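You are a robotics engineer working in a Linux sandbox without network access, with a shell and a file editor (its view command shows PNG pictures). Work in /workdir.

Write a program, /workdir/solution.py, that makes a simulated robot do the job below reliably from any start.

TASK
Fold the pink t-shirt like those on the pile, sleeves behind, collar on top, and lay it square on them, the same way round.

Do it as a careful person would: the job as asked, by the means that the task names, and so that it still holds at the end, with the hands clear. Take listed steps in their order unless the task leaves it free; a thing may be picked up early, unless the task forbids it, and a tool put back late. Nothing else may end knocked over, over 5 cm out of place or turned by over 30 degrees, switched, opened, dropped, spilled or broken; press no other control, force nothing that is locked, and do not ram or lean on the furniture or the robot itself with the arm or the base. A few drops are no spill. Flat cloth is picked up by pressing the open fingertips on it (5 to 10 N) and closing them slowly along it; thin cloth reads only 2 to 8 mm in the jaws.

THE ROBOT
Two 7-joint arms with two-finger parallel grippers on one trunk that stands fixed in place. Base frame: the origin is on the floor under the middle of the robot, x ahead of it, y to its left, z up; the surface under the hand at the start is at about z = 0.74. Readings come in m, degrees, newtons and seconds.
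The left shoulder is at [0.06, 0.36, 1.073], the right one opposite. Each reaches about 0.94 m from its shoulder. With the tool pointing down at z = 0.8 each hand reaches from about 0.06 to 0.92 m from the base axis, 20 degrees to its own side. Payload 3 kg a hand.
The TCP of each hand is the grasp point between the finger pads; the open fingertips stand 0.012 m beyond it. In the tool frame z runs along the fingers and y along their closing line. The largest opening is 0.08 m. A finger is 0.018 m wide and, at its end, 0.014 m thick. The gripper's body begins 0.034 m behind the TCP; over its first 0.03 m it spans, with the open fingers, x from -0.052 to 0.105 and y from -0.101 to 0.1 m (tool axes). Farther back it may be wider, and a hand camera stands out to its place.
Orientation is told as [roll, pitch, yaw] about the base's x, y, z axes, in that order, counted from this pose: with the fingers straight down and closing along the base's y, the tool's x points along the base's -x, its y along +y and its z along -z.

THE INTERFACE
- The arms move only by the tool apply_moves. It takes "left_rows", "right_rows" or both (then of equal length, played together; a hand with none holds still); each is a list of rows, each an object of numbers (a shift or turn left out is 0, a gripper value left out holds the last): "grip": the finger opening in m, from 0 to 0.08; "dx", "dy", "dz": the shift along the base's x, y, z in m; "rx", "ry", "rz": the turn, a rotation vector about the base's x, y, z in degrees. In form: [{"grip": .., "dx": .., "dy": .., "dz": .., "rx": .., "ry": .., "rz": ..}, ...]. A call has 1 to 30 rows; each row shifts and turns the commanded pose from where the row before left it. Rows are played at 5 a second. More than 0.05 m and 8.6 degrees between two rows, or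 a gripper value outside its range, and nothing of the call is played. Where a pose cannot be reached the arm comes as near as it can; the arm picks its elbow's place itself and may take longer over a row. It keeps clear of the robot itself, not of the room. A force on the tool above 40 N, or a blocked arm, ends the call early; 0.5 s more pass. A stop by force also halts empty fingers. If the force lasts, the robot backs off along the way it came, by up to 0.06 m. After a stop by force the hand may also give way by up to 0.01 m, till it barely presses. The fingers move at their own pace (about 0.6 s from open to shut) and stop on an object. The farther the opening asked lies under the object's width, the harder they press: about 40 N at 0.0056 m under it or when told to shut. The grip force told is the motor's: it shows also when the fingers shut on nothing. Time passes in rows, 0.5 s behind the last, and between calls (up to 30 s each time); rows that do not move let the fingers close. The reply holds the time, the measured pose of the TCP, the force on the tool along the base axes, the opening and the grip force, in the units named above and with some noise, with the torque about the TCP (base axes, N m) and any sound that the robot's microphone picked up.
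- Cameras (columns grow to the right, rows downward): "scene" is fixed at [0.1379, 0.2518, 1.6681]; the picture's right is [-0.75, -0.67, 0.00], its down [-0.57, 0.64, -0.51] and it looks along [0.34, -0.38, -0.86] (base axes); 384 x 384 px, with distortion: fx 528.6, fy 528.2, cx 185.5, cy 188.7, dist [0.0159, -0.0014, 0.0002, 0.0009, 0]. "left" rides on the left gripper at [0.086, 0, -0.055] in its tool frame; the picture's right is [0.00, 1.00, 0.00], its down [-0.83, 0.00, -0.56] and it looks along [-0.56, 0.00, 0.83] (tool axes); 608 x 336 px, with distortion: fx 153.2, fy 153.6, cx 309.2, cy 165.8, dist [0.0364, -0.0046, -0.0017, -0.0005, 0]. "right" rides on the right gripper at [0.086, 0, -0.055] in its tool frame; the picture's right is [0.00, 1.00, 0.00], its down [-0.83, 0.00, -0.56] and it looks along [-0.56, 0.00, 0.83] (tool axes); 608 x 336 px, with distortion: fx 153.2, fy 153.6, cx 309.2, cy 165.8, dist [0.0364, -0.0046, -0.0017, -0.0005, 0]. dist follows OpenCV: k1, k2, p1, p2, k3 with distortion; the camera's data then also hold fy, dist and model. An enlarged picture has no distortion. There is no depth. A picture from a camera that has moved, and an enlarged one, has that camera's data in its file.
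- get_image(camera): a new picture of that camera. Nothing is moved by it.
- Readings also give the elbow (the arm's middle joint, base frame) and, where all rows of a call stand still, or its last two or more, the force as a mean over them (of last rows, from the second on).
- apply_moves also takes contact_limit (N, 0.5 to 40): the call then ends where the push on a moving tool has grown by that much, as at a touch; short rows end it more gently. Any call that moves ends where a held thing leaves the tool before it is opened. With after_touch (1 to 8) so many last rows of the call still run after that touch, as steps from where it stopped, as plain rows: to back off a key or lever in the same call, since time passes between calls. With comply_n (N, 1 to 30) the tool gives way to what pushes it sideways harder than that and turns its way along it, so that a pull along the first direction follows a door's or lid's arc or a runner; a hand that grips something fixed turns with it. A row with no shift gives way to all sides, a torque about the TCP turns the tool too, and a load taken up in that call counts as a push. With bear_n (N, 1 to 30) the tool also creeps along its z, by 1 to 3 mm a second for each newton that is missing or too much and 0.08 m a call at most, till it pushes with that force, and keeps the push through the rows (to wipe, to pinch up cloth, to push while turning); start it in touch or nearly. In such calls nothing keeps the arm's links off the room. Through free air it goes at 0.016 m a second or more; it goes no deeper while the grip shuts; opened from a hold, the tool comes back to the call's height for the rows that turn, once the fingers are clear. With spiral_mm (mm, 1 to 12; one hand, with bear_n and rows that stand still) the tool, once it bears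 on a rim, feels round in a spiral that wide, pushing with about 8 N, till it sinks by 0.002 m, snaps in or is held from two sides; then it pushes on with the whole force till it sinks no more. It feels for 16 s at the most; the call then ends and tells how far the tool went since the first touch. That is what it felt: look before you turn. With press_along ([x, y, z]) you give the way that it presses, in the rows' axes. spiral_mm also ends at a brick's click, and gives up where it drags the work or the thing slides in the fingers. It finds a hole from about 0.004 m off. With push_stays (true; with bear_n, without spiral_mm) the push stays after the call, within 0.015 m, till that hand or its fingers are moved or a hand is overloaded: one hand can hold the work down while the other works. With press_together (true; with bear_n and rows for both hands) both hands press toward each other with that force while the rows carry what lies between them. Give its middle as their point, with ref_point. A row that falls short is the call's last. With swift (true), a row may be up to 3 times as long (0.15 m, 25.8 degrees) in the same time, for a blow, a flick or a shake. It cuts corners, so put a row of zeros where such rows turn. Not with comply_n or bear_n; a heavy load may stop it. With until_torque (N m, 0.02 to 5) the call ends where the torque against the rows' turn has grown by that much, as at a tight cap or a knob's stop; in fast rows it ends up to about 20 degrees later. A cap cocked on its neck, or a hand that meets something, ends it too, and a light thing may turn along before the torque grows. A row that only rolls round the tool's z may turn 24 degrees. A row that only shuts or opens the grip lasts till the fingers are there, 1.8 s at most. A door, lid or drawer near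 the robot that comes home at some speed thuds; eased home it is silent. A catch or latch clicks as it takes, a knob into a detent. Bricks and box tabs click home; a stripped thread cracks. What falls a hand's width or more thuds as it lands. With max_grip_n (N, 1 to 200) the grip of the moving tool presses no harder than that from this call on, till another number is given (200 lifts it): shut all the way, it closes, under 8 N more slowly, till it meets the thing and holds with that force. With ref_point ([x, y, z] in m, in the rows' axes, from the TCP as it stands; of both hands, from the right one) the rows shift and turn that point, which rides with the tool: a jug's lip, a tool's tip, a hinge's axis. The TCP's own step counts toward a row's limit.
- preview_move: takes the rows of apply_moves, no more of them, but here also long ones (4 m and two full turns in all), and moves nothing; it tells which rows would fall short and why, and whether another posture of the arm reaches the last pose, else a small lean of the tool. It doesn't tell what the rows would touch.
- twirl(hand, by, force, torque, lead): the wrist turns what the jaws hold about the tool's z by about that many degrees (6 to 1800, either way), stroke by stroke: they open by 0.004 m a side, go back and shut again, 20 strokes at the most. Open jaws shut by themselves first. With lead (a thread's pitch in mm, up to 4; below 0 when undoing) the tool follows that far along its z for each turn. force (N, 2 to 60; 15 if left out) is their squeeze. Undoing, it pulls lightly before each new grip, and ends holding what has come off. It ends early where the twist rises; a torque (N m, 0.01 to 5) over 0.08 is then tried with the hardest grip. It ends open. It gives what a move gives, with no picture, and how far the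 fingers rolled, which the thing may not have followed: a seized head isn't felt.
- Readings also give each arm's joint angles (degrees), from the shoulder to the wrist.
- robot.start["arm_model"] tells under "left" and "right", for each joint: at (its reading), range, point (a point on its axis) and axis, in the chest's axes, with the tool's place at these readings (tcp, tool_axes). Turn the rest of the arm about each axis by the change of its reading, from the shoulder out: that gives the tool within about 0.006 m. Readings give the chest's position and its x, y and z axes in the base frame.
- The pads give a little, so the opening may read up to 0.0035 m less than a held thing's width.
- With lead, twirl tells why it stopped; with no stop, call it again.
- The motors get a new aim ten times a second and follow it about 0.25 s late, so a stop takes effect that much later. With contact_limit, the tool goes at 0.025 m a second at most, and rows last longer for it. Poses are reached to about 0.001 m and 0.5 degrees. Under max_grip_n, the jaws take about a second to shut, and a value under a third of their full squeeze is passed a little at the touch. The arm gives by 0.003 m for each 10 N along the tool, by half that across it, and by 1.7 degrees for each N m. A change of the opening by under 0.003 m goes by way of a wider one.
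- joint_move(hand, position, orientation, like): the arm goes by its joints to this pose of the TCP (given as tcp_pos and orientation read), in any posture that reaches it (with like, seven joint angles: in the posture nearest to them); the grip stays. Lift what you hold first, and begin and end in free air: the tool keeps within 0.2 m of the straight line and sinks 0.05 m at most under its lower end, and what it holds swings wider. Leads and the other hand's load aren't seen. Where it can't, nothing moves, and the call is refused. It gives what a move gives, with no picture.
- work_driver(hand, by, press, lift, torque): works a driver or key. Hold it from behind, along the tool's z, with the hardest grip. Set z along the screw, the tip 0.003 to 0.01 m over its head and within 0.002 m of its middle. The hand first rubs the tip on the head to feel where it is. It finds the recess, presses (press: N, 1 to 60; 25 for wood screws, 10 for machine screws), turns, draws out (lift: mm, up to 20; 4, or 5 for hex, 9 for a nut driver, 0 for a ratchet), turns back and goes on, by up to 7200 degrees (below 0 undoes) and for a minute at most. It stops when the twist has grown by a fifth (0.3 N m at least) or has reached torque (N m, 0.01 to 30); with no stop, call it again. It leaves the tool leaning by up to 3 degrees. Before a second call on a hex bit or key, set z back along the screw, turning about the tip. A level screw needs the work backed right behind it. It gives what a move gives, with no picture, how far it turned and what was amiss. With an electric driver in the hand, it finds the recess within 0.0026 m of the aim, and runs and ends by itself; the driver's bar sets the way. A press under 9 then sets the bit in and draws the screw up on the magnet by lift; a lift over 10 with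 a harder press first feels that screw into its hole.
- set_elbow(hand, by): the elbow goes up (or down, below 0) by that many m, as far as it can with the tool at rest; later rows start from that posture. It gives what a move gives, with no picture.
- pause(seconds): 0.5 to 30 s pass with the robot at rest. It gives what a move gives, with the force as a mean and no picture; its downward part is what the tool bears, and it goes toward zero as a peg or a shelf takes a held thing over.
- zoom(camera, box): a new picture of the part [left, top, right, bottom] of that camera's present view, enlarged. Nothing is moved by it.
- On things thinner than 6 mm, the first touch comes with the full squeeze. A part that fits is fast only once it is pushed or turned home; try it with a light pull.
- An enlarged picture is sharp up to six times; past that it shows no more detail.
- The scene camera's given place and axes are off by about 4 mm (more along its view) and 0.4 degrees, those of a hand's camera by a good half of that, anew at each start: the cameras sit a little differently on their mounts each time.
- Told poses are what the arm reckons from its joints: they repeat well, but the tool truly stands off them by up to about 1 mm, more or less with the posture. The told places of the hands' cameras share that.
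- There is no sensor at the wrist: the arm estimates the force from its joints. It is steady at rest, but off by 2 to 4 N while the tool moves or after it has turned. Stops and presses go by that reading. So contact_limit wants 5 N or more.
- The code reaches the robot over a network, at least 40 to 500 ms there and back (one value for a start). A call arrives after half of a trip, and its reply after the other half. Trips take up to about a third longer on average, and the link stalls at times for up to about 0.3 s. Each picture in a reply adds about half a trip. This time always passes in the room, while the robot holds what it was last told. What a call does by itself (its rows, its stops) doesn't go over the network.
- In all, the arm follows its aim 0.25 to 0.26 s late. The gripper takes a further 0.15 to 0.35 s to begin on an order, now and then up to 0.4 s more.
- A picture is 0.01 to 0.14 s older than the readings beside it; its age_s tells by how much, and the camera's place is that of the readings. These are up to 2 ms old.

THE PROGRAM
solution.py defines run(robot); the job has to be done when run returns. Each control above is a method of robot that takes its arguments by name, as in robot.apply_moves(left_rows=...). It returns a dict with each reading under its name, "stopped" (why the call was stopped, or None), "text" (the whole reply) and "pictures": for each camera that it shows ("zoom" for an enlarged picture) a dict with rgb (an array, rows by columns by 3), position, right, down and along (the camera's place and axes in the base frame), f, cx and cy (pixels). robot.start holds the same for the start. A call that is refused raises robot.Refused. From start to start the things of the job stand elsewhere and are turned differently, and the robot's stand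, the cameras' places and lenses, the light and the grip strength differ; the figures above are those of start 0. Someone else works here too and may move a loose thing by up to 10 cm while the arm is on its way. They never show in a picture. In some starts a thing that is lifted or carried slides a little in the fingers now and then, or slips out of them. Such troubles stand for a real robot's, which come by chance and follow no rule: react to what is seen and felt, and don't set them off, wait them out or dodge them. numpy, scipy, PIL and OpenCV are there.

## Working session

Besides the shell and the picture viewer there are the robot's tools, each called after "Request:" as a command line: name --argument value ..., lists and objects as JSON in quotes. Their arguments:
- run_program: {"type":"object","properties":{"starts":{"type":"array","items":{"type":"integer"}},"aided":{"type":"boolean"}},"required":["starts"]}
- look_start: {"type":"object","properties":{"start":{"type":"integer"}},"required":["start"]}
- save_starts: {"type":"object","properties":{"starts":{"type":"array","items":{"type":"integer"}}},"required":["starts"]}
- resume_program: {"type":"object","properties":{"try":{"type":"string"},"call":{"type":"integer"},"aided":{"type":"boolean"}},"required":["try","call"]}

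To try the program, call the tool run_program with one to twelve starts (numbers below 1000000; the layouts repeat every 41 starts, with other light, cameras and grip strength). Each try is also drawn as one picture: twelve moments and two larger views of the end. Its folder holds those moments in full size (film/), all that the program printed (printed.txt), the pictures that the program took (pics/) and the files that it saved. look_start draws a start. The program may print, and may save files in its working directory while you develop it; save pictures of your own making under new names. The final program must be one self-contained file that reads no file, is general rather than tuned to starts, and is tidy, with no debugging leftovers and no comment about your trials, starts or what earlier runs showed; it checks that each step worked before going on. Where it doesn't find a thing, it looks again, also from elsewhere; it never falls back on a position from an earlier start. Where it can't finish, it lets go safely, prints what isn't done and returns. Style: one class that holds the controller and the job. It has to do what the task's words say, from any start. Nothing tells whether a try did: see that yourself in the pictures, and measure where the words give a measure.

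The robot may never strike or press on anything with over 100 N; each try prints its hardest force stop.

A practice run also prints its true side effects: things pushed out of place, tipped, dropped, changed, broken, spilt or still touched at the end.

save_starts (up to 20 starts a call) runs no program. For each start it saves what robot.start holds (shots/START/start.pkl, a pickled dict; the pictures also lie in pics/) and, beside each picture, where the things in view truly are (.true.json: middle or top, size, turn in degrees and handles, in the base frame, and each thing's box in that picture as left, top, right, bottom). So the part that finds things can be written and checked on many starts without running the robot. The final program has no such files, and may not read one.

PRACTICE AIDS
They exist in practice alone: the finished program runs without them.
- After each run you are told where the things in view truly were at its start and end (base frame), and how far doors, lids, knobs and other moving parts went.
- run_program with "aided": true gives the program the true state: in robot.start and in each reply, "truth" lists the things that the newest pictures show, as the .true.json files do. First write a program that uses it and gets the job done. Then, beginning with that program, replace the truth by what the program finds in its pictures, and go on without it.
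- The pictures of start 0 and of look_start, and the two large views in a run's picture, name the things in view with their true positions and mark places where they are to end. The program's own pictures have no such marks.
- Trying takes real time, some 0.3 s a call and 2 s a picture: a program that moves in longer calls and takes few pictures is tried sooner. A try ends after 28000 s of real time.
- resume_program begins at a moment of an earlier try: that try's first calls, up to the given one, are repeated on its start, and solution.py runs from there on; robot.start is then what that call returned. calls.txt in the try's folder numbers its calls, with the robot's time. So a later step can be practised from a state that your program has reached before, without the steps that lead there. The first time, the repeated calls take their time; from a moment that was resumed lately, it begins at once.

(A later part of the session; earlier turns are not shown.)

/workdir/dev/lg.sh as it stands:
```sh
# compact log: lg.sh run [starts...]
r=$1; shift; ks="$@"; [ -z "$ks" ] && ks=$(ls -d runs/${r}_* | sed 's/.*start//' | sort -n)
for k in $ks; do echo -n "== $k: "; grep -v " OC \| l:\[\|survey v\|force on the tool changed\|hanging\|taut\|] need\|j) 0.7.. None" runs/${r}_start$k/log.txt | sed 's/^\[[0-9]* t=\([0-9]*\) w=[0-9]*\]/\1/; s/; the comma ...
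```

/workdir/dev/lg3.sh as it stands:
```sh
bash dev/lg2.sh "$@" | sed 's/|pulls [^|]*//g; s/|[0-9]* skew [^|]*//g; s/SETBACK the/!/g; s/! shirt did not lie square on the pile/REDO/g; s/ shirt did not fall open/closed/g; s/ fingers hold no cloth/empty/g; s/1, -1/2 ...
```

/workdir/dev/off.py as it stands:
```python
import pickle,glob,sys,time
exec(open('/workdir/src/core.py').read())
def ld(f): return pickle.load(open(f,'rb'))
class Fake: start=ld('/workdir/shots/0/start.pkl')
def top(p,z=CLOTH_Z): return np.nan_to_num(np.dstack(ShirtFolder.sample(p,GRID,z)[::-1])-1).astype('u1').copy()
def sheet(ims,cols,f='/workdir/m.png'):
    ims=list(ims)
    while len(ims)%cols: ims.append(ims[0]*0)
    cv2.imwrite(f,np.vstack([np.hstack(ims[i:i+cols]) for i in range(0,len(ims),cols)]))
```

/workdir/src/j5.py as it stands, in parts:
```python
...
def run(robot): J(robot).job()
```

```bash
cd /workdir; cat dev/lg2.sh; bash dev/lg3.sh 037 | sed "s/ STOP  \[[^|]*/ reach/g; s/ lay [^|]* O|/ O|/g; s/|[0-9]* lay [^|]*//g; s/ unwind \(.\)[^|]*/ u\1/g; s/ take / /g" | cut -c1-1500
```

```text
bash dev/lg.sh "$@" | sed 's/: [0-9]* lay [^|]*|/: /; s/[0-9]* slide [^|]*/sl/g; s/|[0-9]* \(edge\|pulls\|match\|box\)/|\1/g; s/match/m/g; s/|box [0-9.-]* .4[0-9]*+.3[^|]*//g; s/ STOP  [^|]*other arm[^|]*/ arms/g'
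== 61: 48 side|m .939 2 .007 72|76 FORCED h|76 hem|m .891 2 .005 15|108 faults [-.015+.021j  .044-.049j]|108 side|m .897 2 .004 -16|139 faults [.   +.005j .059-.054j]|139 hem|m .898 2 .004 9|174 faults [-.011-.001j  .06 -.061j]|sl|m .904 2 .004 37|189 faults [-.008-.001j  .056-.057j]|189 side|m .913 2 .006 85|217 faults [-.001-.024j  .039-.072j]|sl|m .906 2 .004 66|232 faults [-.004-.015j  .011-.063j]|232 hem|249 STOP row 1 left hand: blocked forearm on something outside|275 ur|300 O|302 STOP row 4 left hand: blocked|352 O|364 corners|378 STOP row 1 left hand: blocked forearm on something outside|402 STOP row 14 left hand: the held thing left the tool|407 reach|422 ul|448 O|sl|472 corners|505 side|
== 62: 47 side|m .926 2 .006 58|m .91 -1, .006 57|sl|m .912 -1, .006 72|box 71 .477+.192j .935|sl|box 161 .477+.202j .913|box -16 .249+.208j .881 .01-.005j|183 pile slid -.073+.067j|box -15 .248+.207j .885 .011-.005j|185 slide1 .06j .0 .025 .01 goal .06j .0 .025|box -15 .248+.205j .889 .011-.004j|213 reach|214 reach|214 reach|214 SETBACK a pose was out of reach|221 STOP row 8 right hand: the held thing left the tool|261 O|272 corners|m .918 2 .003 64 True|sl|m .919 2 .005 115 True|sl|m .904 2 .006 142 True|340 hem|m .882 2 .011 -3|380 side|m .924 2 .009 -96|m .929 1, .009 -94|sl|m .931 1, .009 -94|box -94 .468+.207j .946|sl|box -162 .469+.209j .944|box 12 .251+.222j .882 .019+.011j|537 reach|538 reach|538 reach|538 SETBACK a pose was out of reach|
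== 63: 47 side|m .961 2 .006 75|m .959 -1, .007 75|sl|m .964 -1, .006 88|box 90 .48+.206j .937|sl|box 164 .484+.205j .932|box -14 .25+.218j .884 .019-.001j|199 pile slid -.049+.036j|box -14 .25+.218j .884 .019-.001j|222 reach|223 reach|224 reach|225 reach|225 SETBACK a pose was out of reach|231 STOP row 6 right hand: the held thing left the tool|250 ul|256 !closed|285 !closed|334 O|sl|362 side|m .823 2 .003 73|sl|411 side|m .948 2 .004 78|m .933 -1, .005 76|sl|m .942 -1, .005 85|box 86 .48+.2j .952|sl|
== 64: 14 ul|41 O|53 side|m .932 2 .006 73|87 FORCED h|sl|m .922 2 .006 63|103 hem|m .898 2 .007 1|140 faults [-.023-.006j  .041-.051j]|140 side|m .9 2 .007 -1|169 faults [.023-.026j .055-.06j ]|169 hem|m .901 2 .004 1|205 faults [.003-.033j .04 -.065j]|243 O|sl|273 corners|m .91 2 .005 -69 True|sl|m .831 2 .01 -165 True|sl|sl|sl|386 ! shirt does notsl|393 ! shirt does notsl|401 ! shirt does notsl|452 O|sl|482 corners|m .913 2 .007 78 True|sl|
== 65: 56 side|m .95 2 .006 63|82 FORCED h|82 hem|m .899 2 .006 |112 faults [-.009-.009j  .042-.058j]|sl|m .912 2 .007 -28|128 faults [-.   -.009j  .033-.049j]|128 side|m .911 2 .006 -111|158 faults [.001+.001j .024-.065j]|sl|m .886 2 .006 -54|175 faults [-.025-.013j  .025-.068j]|175 hem|m .899 2 .007 |206 faults [-.013-.018j  .029-.056j]|241 O|sl|266 side|m .941 2 .006 -97 True|sl|m .921 2 .007 -180 True|308 hem|m .92 2 .007 4|sl|box 60 .493+.51j .7|m .929 2 .004 55|m .941 -1, .007 54|sl|m .948 -1, .005 55|414 ul|box 54 .483+.198j .958|sl|box 166 .483+.199j .954|443 STOP row 1 left hand: blocked arm near the other arm|box -13 .244+.205j .917 .006-.009j|493 ur|495 stack .003 -.008-.002j .009 [.002 .001 .002 .   ]|
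== 66: 46 side|m .935 2 .005 73|m .954 -1, .005 73|sl|m .955 -1, .005 88|box 88 .48+.198j .937|sl|box 162 .483+.198j .942|box -19 .248+.208j .878 .017+.002j|189 pile slid -.048+.046j|box -19 .248+.208j .878 .017+.002j|208 reach|209 reach|210 reach|210 SETBACK a pose was out of reach|216 STOP row 10 right hand: the force on the tool passed its limit at 40 N the readings are from after th []|box -58 .269+.201j .617|239 !closed|267 !closed|317 O|329 corners|m .821 2 .012 -160|sl|m .878 2 .009 138|374 hem|m .872 2 .015 1 True|sl|m .871 2 .007 -22 True|sl|m .881 2 .007 -22 True|443 side|m .919 2 .004 -76 True|sl|sl|m .912 2 .01 -174 True|sl|sl|
== 67: 52 side|m .904 2 .007 66|80 FORCED h|sl|m .909 2 .005 43|96 hem|m .873 2 .007 -12|169 O|sl|196 side|m .933 2 .004 -93 True|sl|m .93 2 .005 166 True|245 hem|282 ul|m .903 2 .007 -9|287 faults [-.021-.048j  .009-.06j ]|sl|m .91 2 .007 -13|304 faults [-.007-.022j  .033-.051j]|304 side|m .938 2 .005 -96|m .934 1, .005 -96|sl|m .936 1, .005 -97|box -98 .475+.209j .918|sl|419 ur|box -157 .477+.21j .918|447 ul|box 27 .239+.222j .908 -0+.005j|sl|box 27 .24+.222j .918 -0+.005j|503 stack .014 -.007+.014j -6.131 [ .007 -.007  .013  .005]|
== 68: 50 FORCED o|86 O|98 side|m .935 2 .007 54|m .942 -1, .01 54|box 53 .485+.204j .927|sl|197 ul|box 172 .484+.204j .931|box -5 .254+.214j .875 .006-.003j|255 stack .011 -.001+.01j -2.285 [ .001 -.002  .011 -.006]|
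== 69: 52 side|m .947 2 .005 73|m .94 -1, .005 73|sl|m .941 -1, .005 87|box 88 .478+.201j .948|sl|box 162 .486+.2j .944|box -21 .25+.213j .915 .021+.004j|189 STOP row 6 right hand: the force on the tool passed its limit at 40 N the readings are from after the []|box -22 .249+.213j .918 .021+.005j|210 pile slid -.152+.128j|box -22 .249+.213j .918 .022+.006j|233 reach|234 reach|235 reach|235 SETBACK a pose was out of reach|238 STOP row 11 left hand: the held thing left the tool|box -39 .224+.197j .598|276 O|289 corners|m .898 2 .005 -1 True|318 hem|m .899 2 .007 -3 True|380 O|393 side|m .92 2 .004 -75|421 faults [.063-.039j .   -.007j]|sl|m .926 2 .005 -31|437 faults [ .005-.105j -.002-.01j ]|437 hem|467 ur|m .879 2 .005 -3|470 faults [-.013-.089j  .057-.094j]|sl|m .896 2 .004 -22|486 faults [-.003-.095j  .055-.086j]|486 side|m .925 2 .004 -96|521 faults [-.007-.02j   .029-.064j]|sl|
== 253: 51 FORCED o|84 O|96 side|127 ul|m .927 2 .003 -132 True|sl|m .933 2 .003 -174 True|146 hem|m .868 2 .008 |sl|m .87 2 .008 36|194 side|232 ul|m .879 2 .007 60|234 faults [.026-.039j .028-.066j]|sl|m .895 2 .005 60|248 faults [.012-.037j .044-.069j]|248 hem|262 !empty|m .894 2 .005 60|271 faults [-.003-.032j  .049-.066j]|271 side|m .895 2 .006 58|298 faults [.019-.051j .033-.07j ]|sl|m .876 2 .007 61|314 hem|m .877 2 .01 4|361 ul|387 O|sl|412 side|m .92 2 .006 -90 True|sl|m .933 2 .004 -169 True|457 hem|m .832 2 .01 -1|489 side|
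== 254: 50 side|m .939 2 .003 73|m .966 -1, .004 72|sl|m .968 -1, .005 87|box 88 .482+.195j .943|sl|box 162 .487+.192j .944|box -20 .245+.198j .888 .024-.001j|196 pile slid -.04+.034j|box -20 .246+.199j .886 .024-.001j|222 reach|223 reach|224 reach|224 SETBACK a pose was out of reach|box -73 .3+.177j .64|278 O|290 side|m .853 1, .01 -99 True|319 side|m .89 2 .014 -76|sl|m .887 2 .015 -40|363 hem|396 ur|m .891 2 .006 1|400 faults [-.014+.019j  .041-.049j]|411 ul|435 O|448 side|m .934 2 .005 -76 True|sl|sl|m .936 2 .003 138 True|sl|
== 255: 52 FORCED o|92 O|104 corners|m .908 2 .005 -84|143 faults [.006-.114j .016+.007j]|sl|m .909 2 .003 -19|162 faults [.003-.114j .012+.002j]|162 hem|m .89 -1, .011 1|sl|m .858 -1, .01 -15|210 side|m .836 2 .013 -123|sl|m .845 2 .014 172|261 hem|294 ul|m .887 2 .009 -6 True|sl|m .884 2 .006 -124 True|318 side|350 ul|m .879 2 .017 -118|sl|m .899 2 .015 175|372 hem|m .899 2 .008 -7 True|419 ul|421 ur|449 O|sl|478 corners|m .901 2 .011 -168|sl|
```

```bash
cd /workdir && cat > dev/after2.py <<'E'
# after2.py name run... : the surveys that follow a lay by that edge
import sys,re,glob
for d in sys.argv[2:]:
    w=False
    for l in open(d+'/log.txt'):
        if '] take' in l: w=l.split()[-1] in sys.argv[1]
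        m=re.search(r'survey v(\d+)',l)
        if m and w: print(glob.glob(f'{d}/v{m[1]}_*pkl')[0]); w=False
E
python dev/big.py 6 0.7 0.0027 $(python dev/after2.py hem runs/037_*); grep -n -B3 -A3 "40 N" runs/037_start69/log.txt | cut -c1-250
```

```text
56-[78 t=180 w=1384]   OC [[0.807,0.026,0.755],[0.77,-0.015,0.748],[0.744,0.076,0.763],[0.724,0.015,0.756]] N [0.84, 0.009, 0.742] C [[0.576,-0.013,0.751],[0.796,-0.08,0.756],[0.863,0.087,0.751],[0.657,0.184,0.756]] top 0.778 open 0.28
57-[78 t=180 w=1384] box (0.723+0.043j) -21.959 (0.25+0.213j) 0.915 (0.021+0.004j)
58-[80 t=186 w=1389] STOP stopped in row 1 (right hand): the force on the tool changed by as much as was asked; the commanded pose now l []
59:[82 t=189 w=1397] STOP stopped in row 6 (right hand): the force on the tool passed its limit at 40 N (the readings are from after the []
60:[82 t=189 w=1397] SETBACK stopped in row 6 (right hand): the force on the tool passed its limit at 40 N (the readings are from after the stop); the commanded pose is now the measured one
61-[88 t=197 w=1404] survey v18 area 0.049 table (0.432-0.654j) pile (0.75-0.406j) -20.0
62-[88 t=197 w=1404]   OC [[0.807,0.026,0.755],[0.77,-0.015,0.748],[0.744,0.076,0.763],[0.724,0.015,0.756]] N [0.84, 0.009, 0.742] C [[0.576,-0.013,0.751],[0.796,-0.08,0.756],[0.863,0.087,0.751],[0.657,0.184,0.756]] top 0.778 open 0.28
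63-[88 t=197 w=1404] box (0.723+0.042j) -22.671 (0.249+0.213j) 0.918 (0.021+0.005j)
```

View /workdir/m.png

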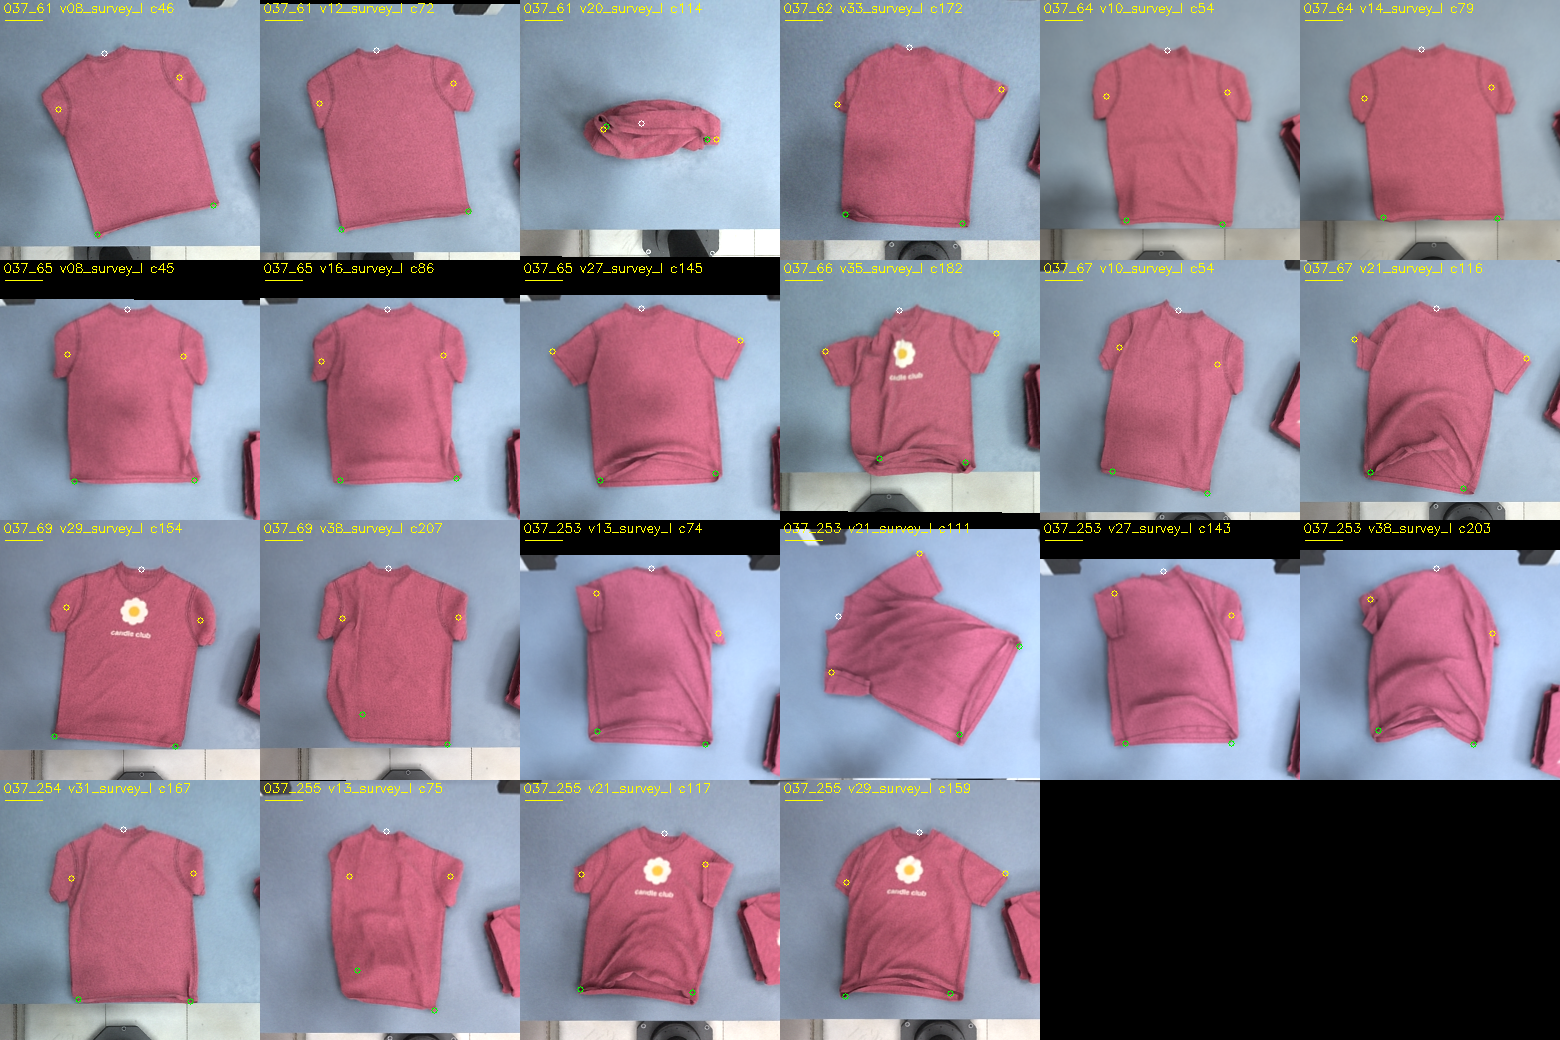

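```bash
cd /workdir && for d in runs/037_*; do echo -n "${d#*start}: "; grep "take\|taut" $d/log.txt | awk '/take/{n=$5} /taut/{if(n!=""&&n!="side")printf "%s %s>%s  ", n,$5,$6; n=""}'; echo; done; grep "moved\|bear" runs/036_*/log.txt | sed 's/ l:.* r:/ /' | cut -c1-130; grep -B3 "blocked" runs/037_start61/log.txt runs/037_start65/log.txt | grep -v " OC " | cut -c22-260; grep -h unwind runs/037_*/log.txt | cut -c1-100; ls runs/037_start61/film
```

```text
253: hem 0.263>0.34  hem 0.294>0.334  hem 0.281>0.292  
254: hem 0.28>0.333  
255: corners 0.319>0.389  hem 0.215>0.246  hem 0.278>0.314  hem 0.289>0.321  corners 0.289>0.328  
61: hem 0.283>0.335  hem 0.312>0.358  hem 0.41>0.58  corners 0.355>0.547  corners 0.32>0.431  
62: corners 0.353>0.446  hem 0.226>0.359  
63: 
64: hem 0.266>0.299  hem 0.291>0.355  corners 0.32>0.444  corners 0.355>0.439  
65: hem 0.298>0.351  hem 0.286>0.351  hem 0.272>0.352  
66: corners 0.224>0.265  hem 0.248>0.301  
67: hem 0.26>0.301  hem 0.263>0.314  
68: 
69: corners 0.301>0.349  hem 0.315>0.348  hem 0.215>0.25  
[3 t=213 w=32] bear [0.6362,-0.4174,0.821] [0,0,91] q[-31,25,-23,34] F[-4,1,18] o=0.0794
[4 t=216 w=59] moved [0.599,-0.3802,0.8195] [-1,0,91] q[-29,25,-24,28] F[2,-4,22] o=0.0797
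[10 t=223 w=96] bear [0.5957,-0.3776,0.8202] [0,0,91] q[-30,26,-23,28] F[-3,0,14] o=0.0794
[11 t=225 w=117] moved [0.6362,-0.4137,0.8197] [-1,0,91] q[-31,24,-23,32] F[-6,3,13] o=0.079
[17 t=233 w=152] bear [0.6358,-0.4172,0.8198] [-1,0,91] q[-30,24,-23,32] F[-8,-1,18] o=0.0794
[18 t=235 w=185] moved [0.5973,-0.3786,0.8193] [-1,1,111] q[-32,28,-27,29] F[1,-3,17] o=0.0794
txt-[103 t=240 w=1627] STOP stopped in row 1 (right hand): the force on the tool changed by as much as was asked; the commanded pose now l []
txt-[104 t=242 w=1643] pinch l:[0.3285,-0.0355,0.7546] [0,0,-26] q[61,-4,6,14] F[0,-1,3] o=0.0029 r:[0.6065,-0.1724,0.7538] [0,0,153] q[-14,30,-42,32] F[0,0,7] o=0.0023
txt:[107 t=249 w=1700] STOP stopped in row 1 (left hand): the arm was blocked (forearm on something outside); the commanded pose is now th []
txt:[107 t=249 w=1700] SETBACK stopped in row 1 (left hand): the arm was blocked (forearm on something outside); the commanded pose is now the measured one

txt-[128 t=300 w=2103] taut 0.41 0.58
txt-[129 t=300 w=2110] lay (0.86+0.03j) 85 -1 room 0.032 cloth 0.076 stroke 0.47
txt:[130 t=302 w=2125] STOP stopped in row 4 (left hand): the arm was blocked; the commanded pose is now the measured one []
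txt:[130 t=302 w=2125] SETBACK stopped in row 4 (left hand): the arm was blocked; the commanded pose is now the measured one

txt-[157 t=364 w=2587] take corners
txt-[160 t=372 w=2618] pinch l:[0.4893,0.0159,0.7549] [0,0,-39] q[48,-8,12,22] F[2,1,3] o=0.0027 r:[0.7557,-0.2012,0.754] [0,0,141] q[-3,19,-23,45] F[-1,-1,1] o=0.0038
txt:[163 t=378 w=2670] STOP stopped in row 1 (left hand): the arm was blocked (forearm on something outside); the commanded pose is now th []
txt:[163 t=378 w=2670] SETBACK stopped in row 1 (left hand): the arm was blocked (forearm on something outside); the commanded pose is now the measured one

txt-[190 t=436 w=2735] box (0.546+0.081j) 166.616 (0.483+0.199j) 0.954 None
txt-[190 t=436 w=2735] skew 0.082
txt:[192 t=443 w=2753] STOP stopped in row 1 (left hand): the arm was blocked (arm near the other arm); the commanded pose is now the meas []
[51 t=127 w=1154] unwind left [57.0, 17.6, -50.1, 70.0, 16.8, 116.0, 10.9]
[92 t=232 w=1736] unwind left [-31.3, 23.6, 67.3, 70.0, -12.1, 114.9, 33.4]
[148 t=361 w=2431] unwind left [5.0, -0.9, 21.5, 69.6, 0.9, 111.3, -63.3]
[165 t=396 w=2911] unwind right [-105.0, 15.5, 112.9, 93.5, -13.5, 96.8, 8.2]
[172 t=411 w=2983] unwind left [7.1, 16.0, 26.7, 51.2, -8.7, 105.0, -60.7]
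[115 t=294 w=2160] unwind left [-30.0, 10.7, 56.0, 79.0, -4.5, 104.8, 25.6]
[136 t=350 w=2430] unwind left [-96.7, -20.6, 99.3, 78.9, 21.6, 107.5, 6.3]
[164 t=419 w=2740] unwind left [-13.0, -5.4, 31.6, 74.2, 3.5, 110.7, -70.7]
[165 t=421 w=2755] unwind right [42.5, 1.3, -34.8, 85.8, 2.3, 103.8, 8.0]
[119 t=275 w=1906] unwind right [-31.2, 3.7, 27.4, 82.7, -2.7, 108.2, -4.2]
[185 t=422 w=2974] unwind left [50.2, 3.1, -20.9, 65.1, 1.0, 112.3, -60.4]
[107 t=250 w=1934] unwind left [10.5, 15.2, 21.0, 52.1, -6.2, 104.1, -61.5]
[7 t=14 w=119] unwind left [10.3, 15.4, 21.8, 51.7, -6.9, 104.6, -61.3]
[179 t=414 w=2619] unwind left [-29.2, 21.2, 62.6, 70.6, -9.6, 114.4, 31.6]
[210 t=493 w=3275] unwind right [-11.8, -33.9, 25.5, 131.9, 13.8, 79.7, -79.9]
[114 t=282 w=1984] unwind left [-96.2, -21.8, 97.8, 78.8, 22.6, 108.0, 5.4]
[170 t=419 w=2618] unwind right [57.6, 1.4, -50.1, 86.3, 2.6, 103.3, 7.8]
[181 t=447 w=2802] unwind left [-37.3, 12.1, 64.9, 79.9, -6.3, 104.0, 26.9]
[77 t=197 w=1482] unwind left [56.4, 17.0, -49.2, 70.2, 16.8, 115.7, 11.9]
[205 t=467 w=3292] unwind right [-52.6, -7.9, 56.0, 93.0, 6.6, 95.3, 3.1]
00_0s.png
01_29s.png
02_53s.png
03_76s.png
04_108s.png
05_139s.png
06_181s.png
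07_238s.png
08_300s.png
09_356s.png
10_447s.png
11_529s.png
```

```bash
cd /workdir && ls runs/037_start61 | grep -v "^v" ; ls runs/037_start61/pics | head -5; for d in runs/032_start2[0-8] runs/037_*; do f=$(ls $d/pics/*scene*.json 2>/dev/null | grep -v true | head -1); [ -n "$f" ] && python -c "
import json,sys; print('$d', json.load(open('$f'))['position'])"; done; python - <<'E'
import pickle,glob
for f in sorted(glob.glob('shots/*/start.pkl'),key=lambda f:int(f.split('/')[1])):
    p=pickle.load(open(f,'rb')); print(f.split('/')[1],[round(float(v),2) for v in p['pictures']['scene']['position']],end='; ')
E
```

```text
calls.txt
film
film.png
log.txt
pics
printed.txt
solution.py
000_left.json
000_left.png
000_right.json
000_right.png
000_scene.json
runs/032_start20 [0.3904, -0.2478, 1.6798]
runs/032_start21 [0.2076, -0.0966, 1.6645]
runs/032_start22 [0.3547, -0.0755, 1.6434]
runs/032_start23 [0.5841, 0.2106, 1.6132]
runs/032_start24 [0.3673, -0.0924, 1.7053]
runs/032_start25 [0.4808, 0.1345, 1.7017]
runs/032_start26 [0.3979, 0.3274, 1.682]
runs/032_start27 [0.467, 0.0645, 1.7071]
runs/032_start28 [0.4154, -0.2029, 1.6138]
runs/037_start253 [0.2707, 0.3472, 1.7018]
runs/037_start254 [0.763, 0.0016, 1.5578]
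runs/037_start255 [0.4269, 0.1657, 1.6736]
runs/037_start61 [0.493, -0.0045, 1.7142]
runs/037_start62 [0.3654, -0.1235, 1.62]
runs/037_start63 [0.3933, -0.0156, 1.6573]
runs/037_start64 [0.3753, -0.0601, 1.6067]
runs/037_start65 [0.1775, 0.1408, 1.6663]
runs/037_start66 [0.2786, 0.114, 1.578]
runs/037_start67 [0.5232, 0.0062, 1.6972]
runs/037_start68 [0.1883, 0.1249, 1.6873]
runs/037_start69 [0.4177, 0.009, 1.659]
0 [0.14, 0.25, 1.67]; 1 [0.22, 0.2, 1.71]; 2 [0.07, -0.11, 1.6]; 3 [0.31, -0.02, 1.72]; 4 [0.71, -0.13, 1.65]; 5 [0.51, 0.12, 1.67]; 6 [0.59, 0.0, 1.61]; 7 [0.29, 0.13, 1.73]; 8 [0.27, -0.13, 1.64]; 9 [0.47, -0.0, 1.61]; 10 [0.17, 0.16, 1.62]; 11 [0.24, 0.0, 1.71]; 12 [0.48, 0.08, 1.64]; 13 [0.34, 0.2, 1.69]; 14 [0.41, 0.11, 1.71]; 15 [0.32, -0.07, 1.66]; 16 [0.55, 0.23, 1.61]; 17 [0.6, -0.05, 1.64]; 18 [0.19, -0.21, 1.61]; 19 [0.24, 0.2, 1.71]; 
```

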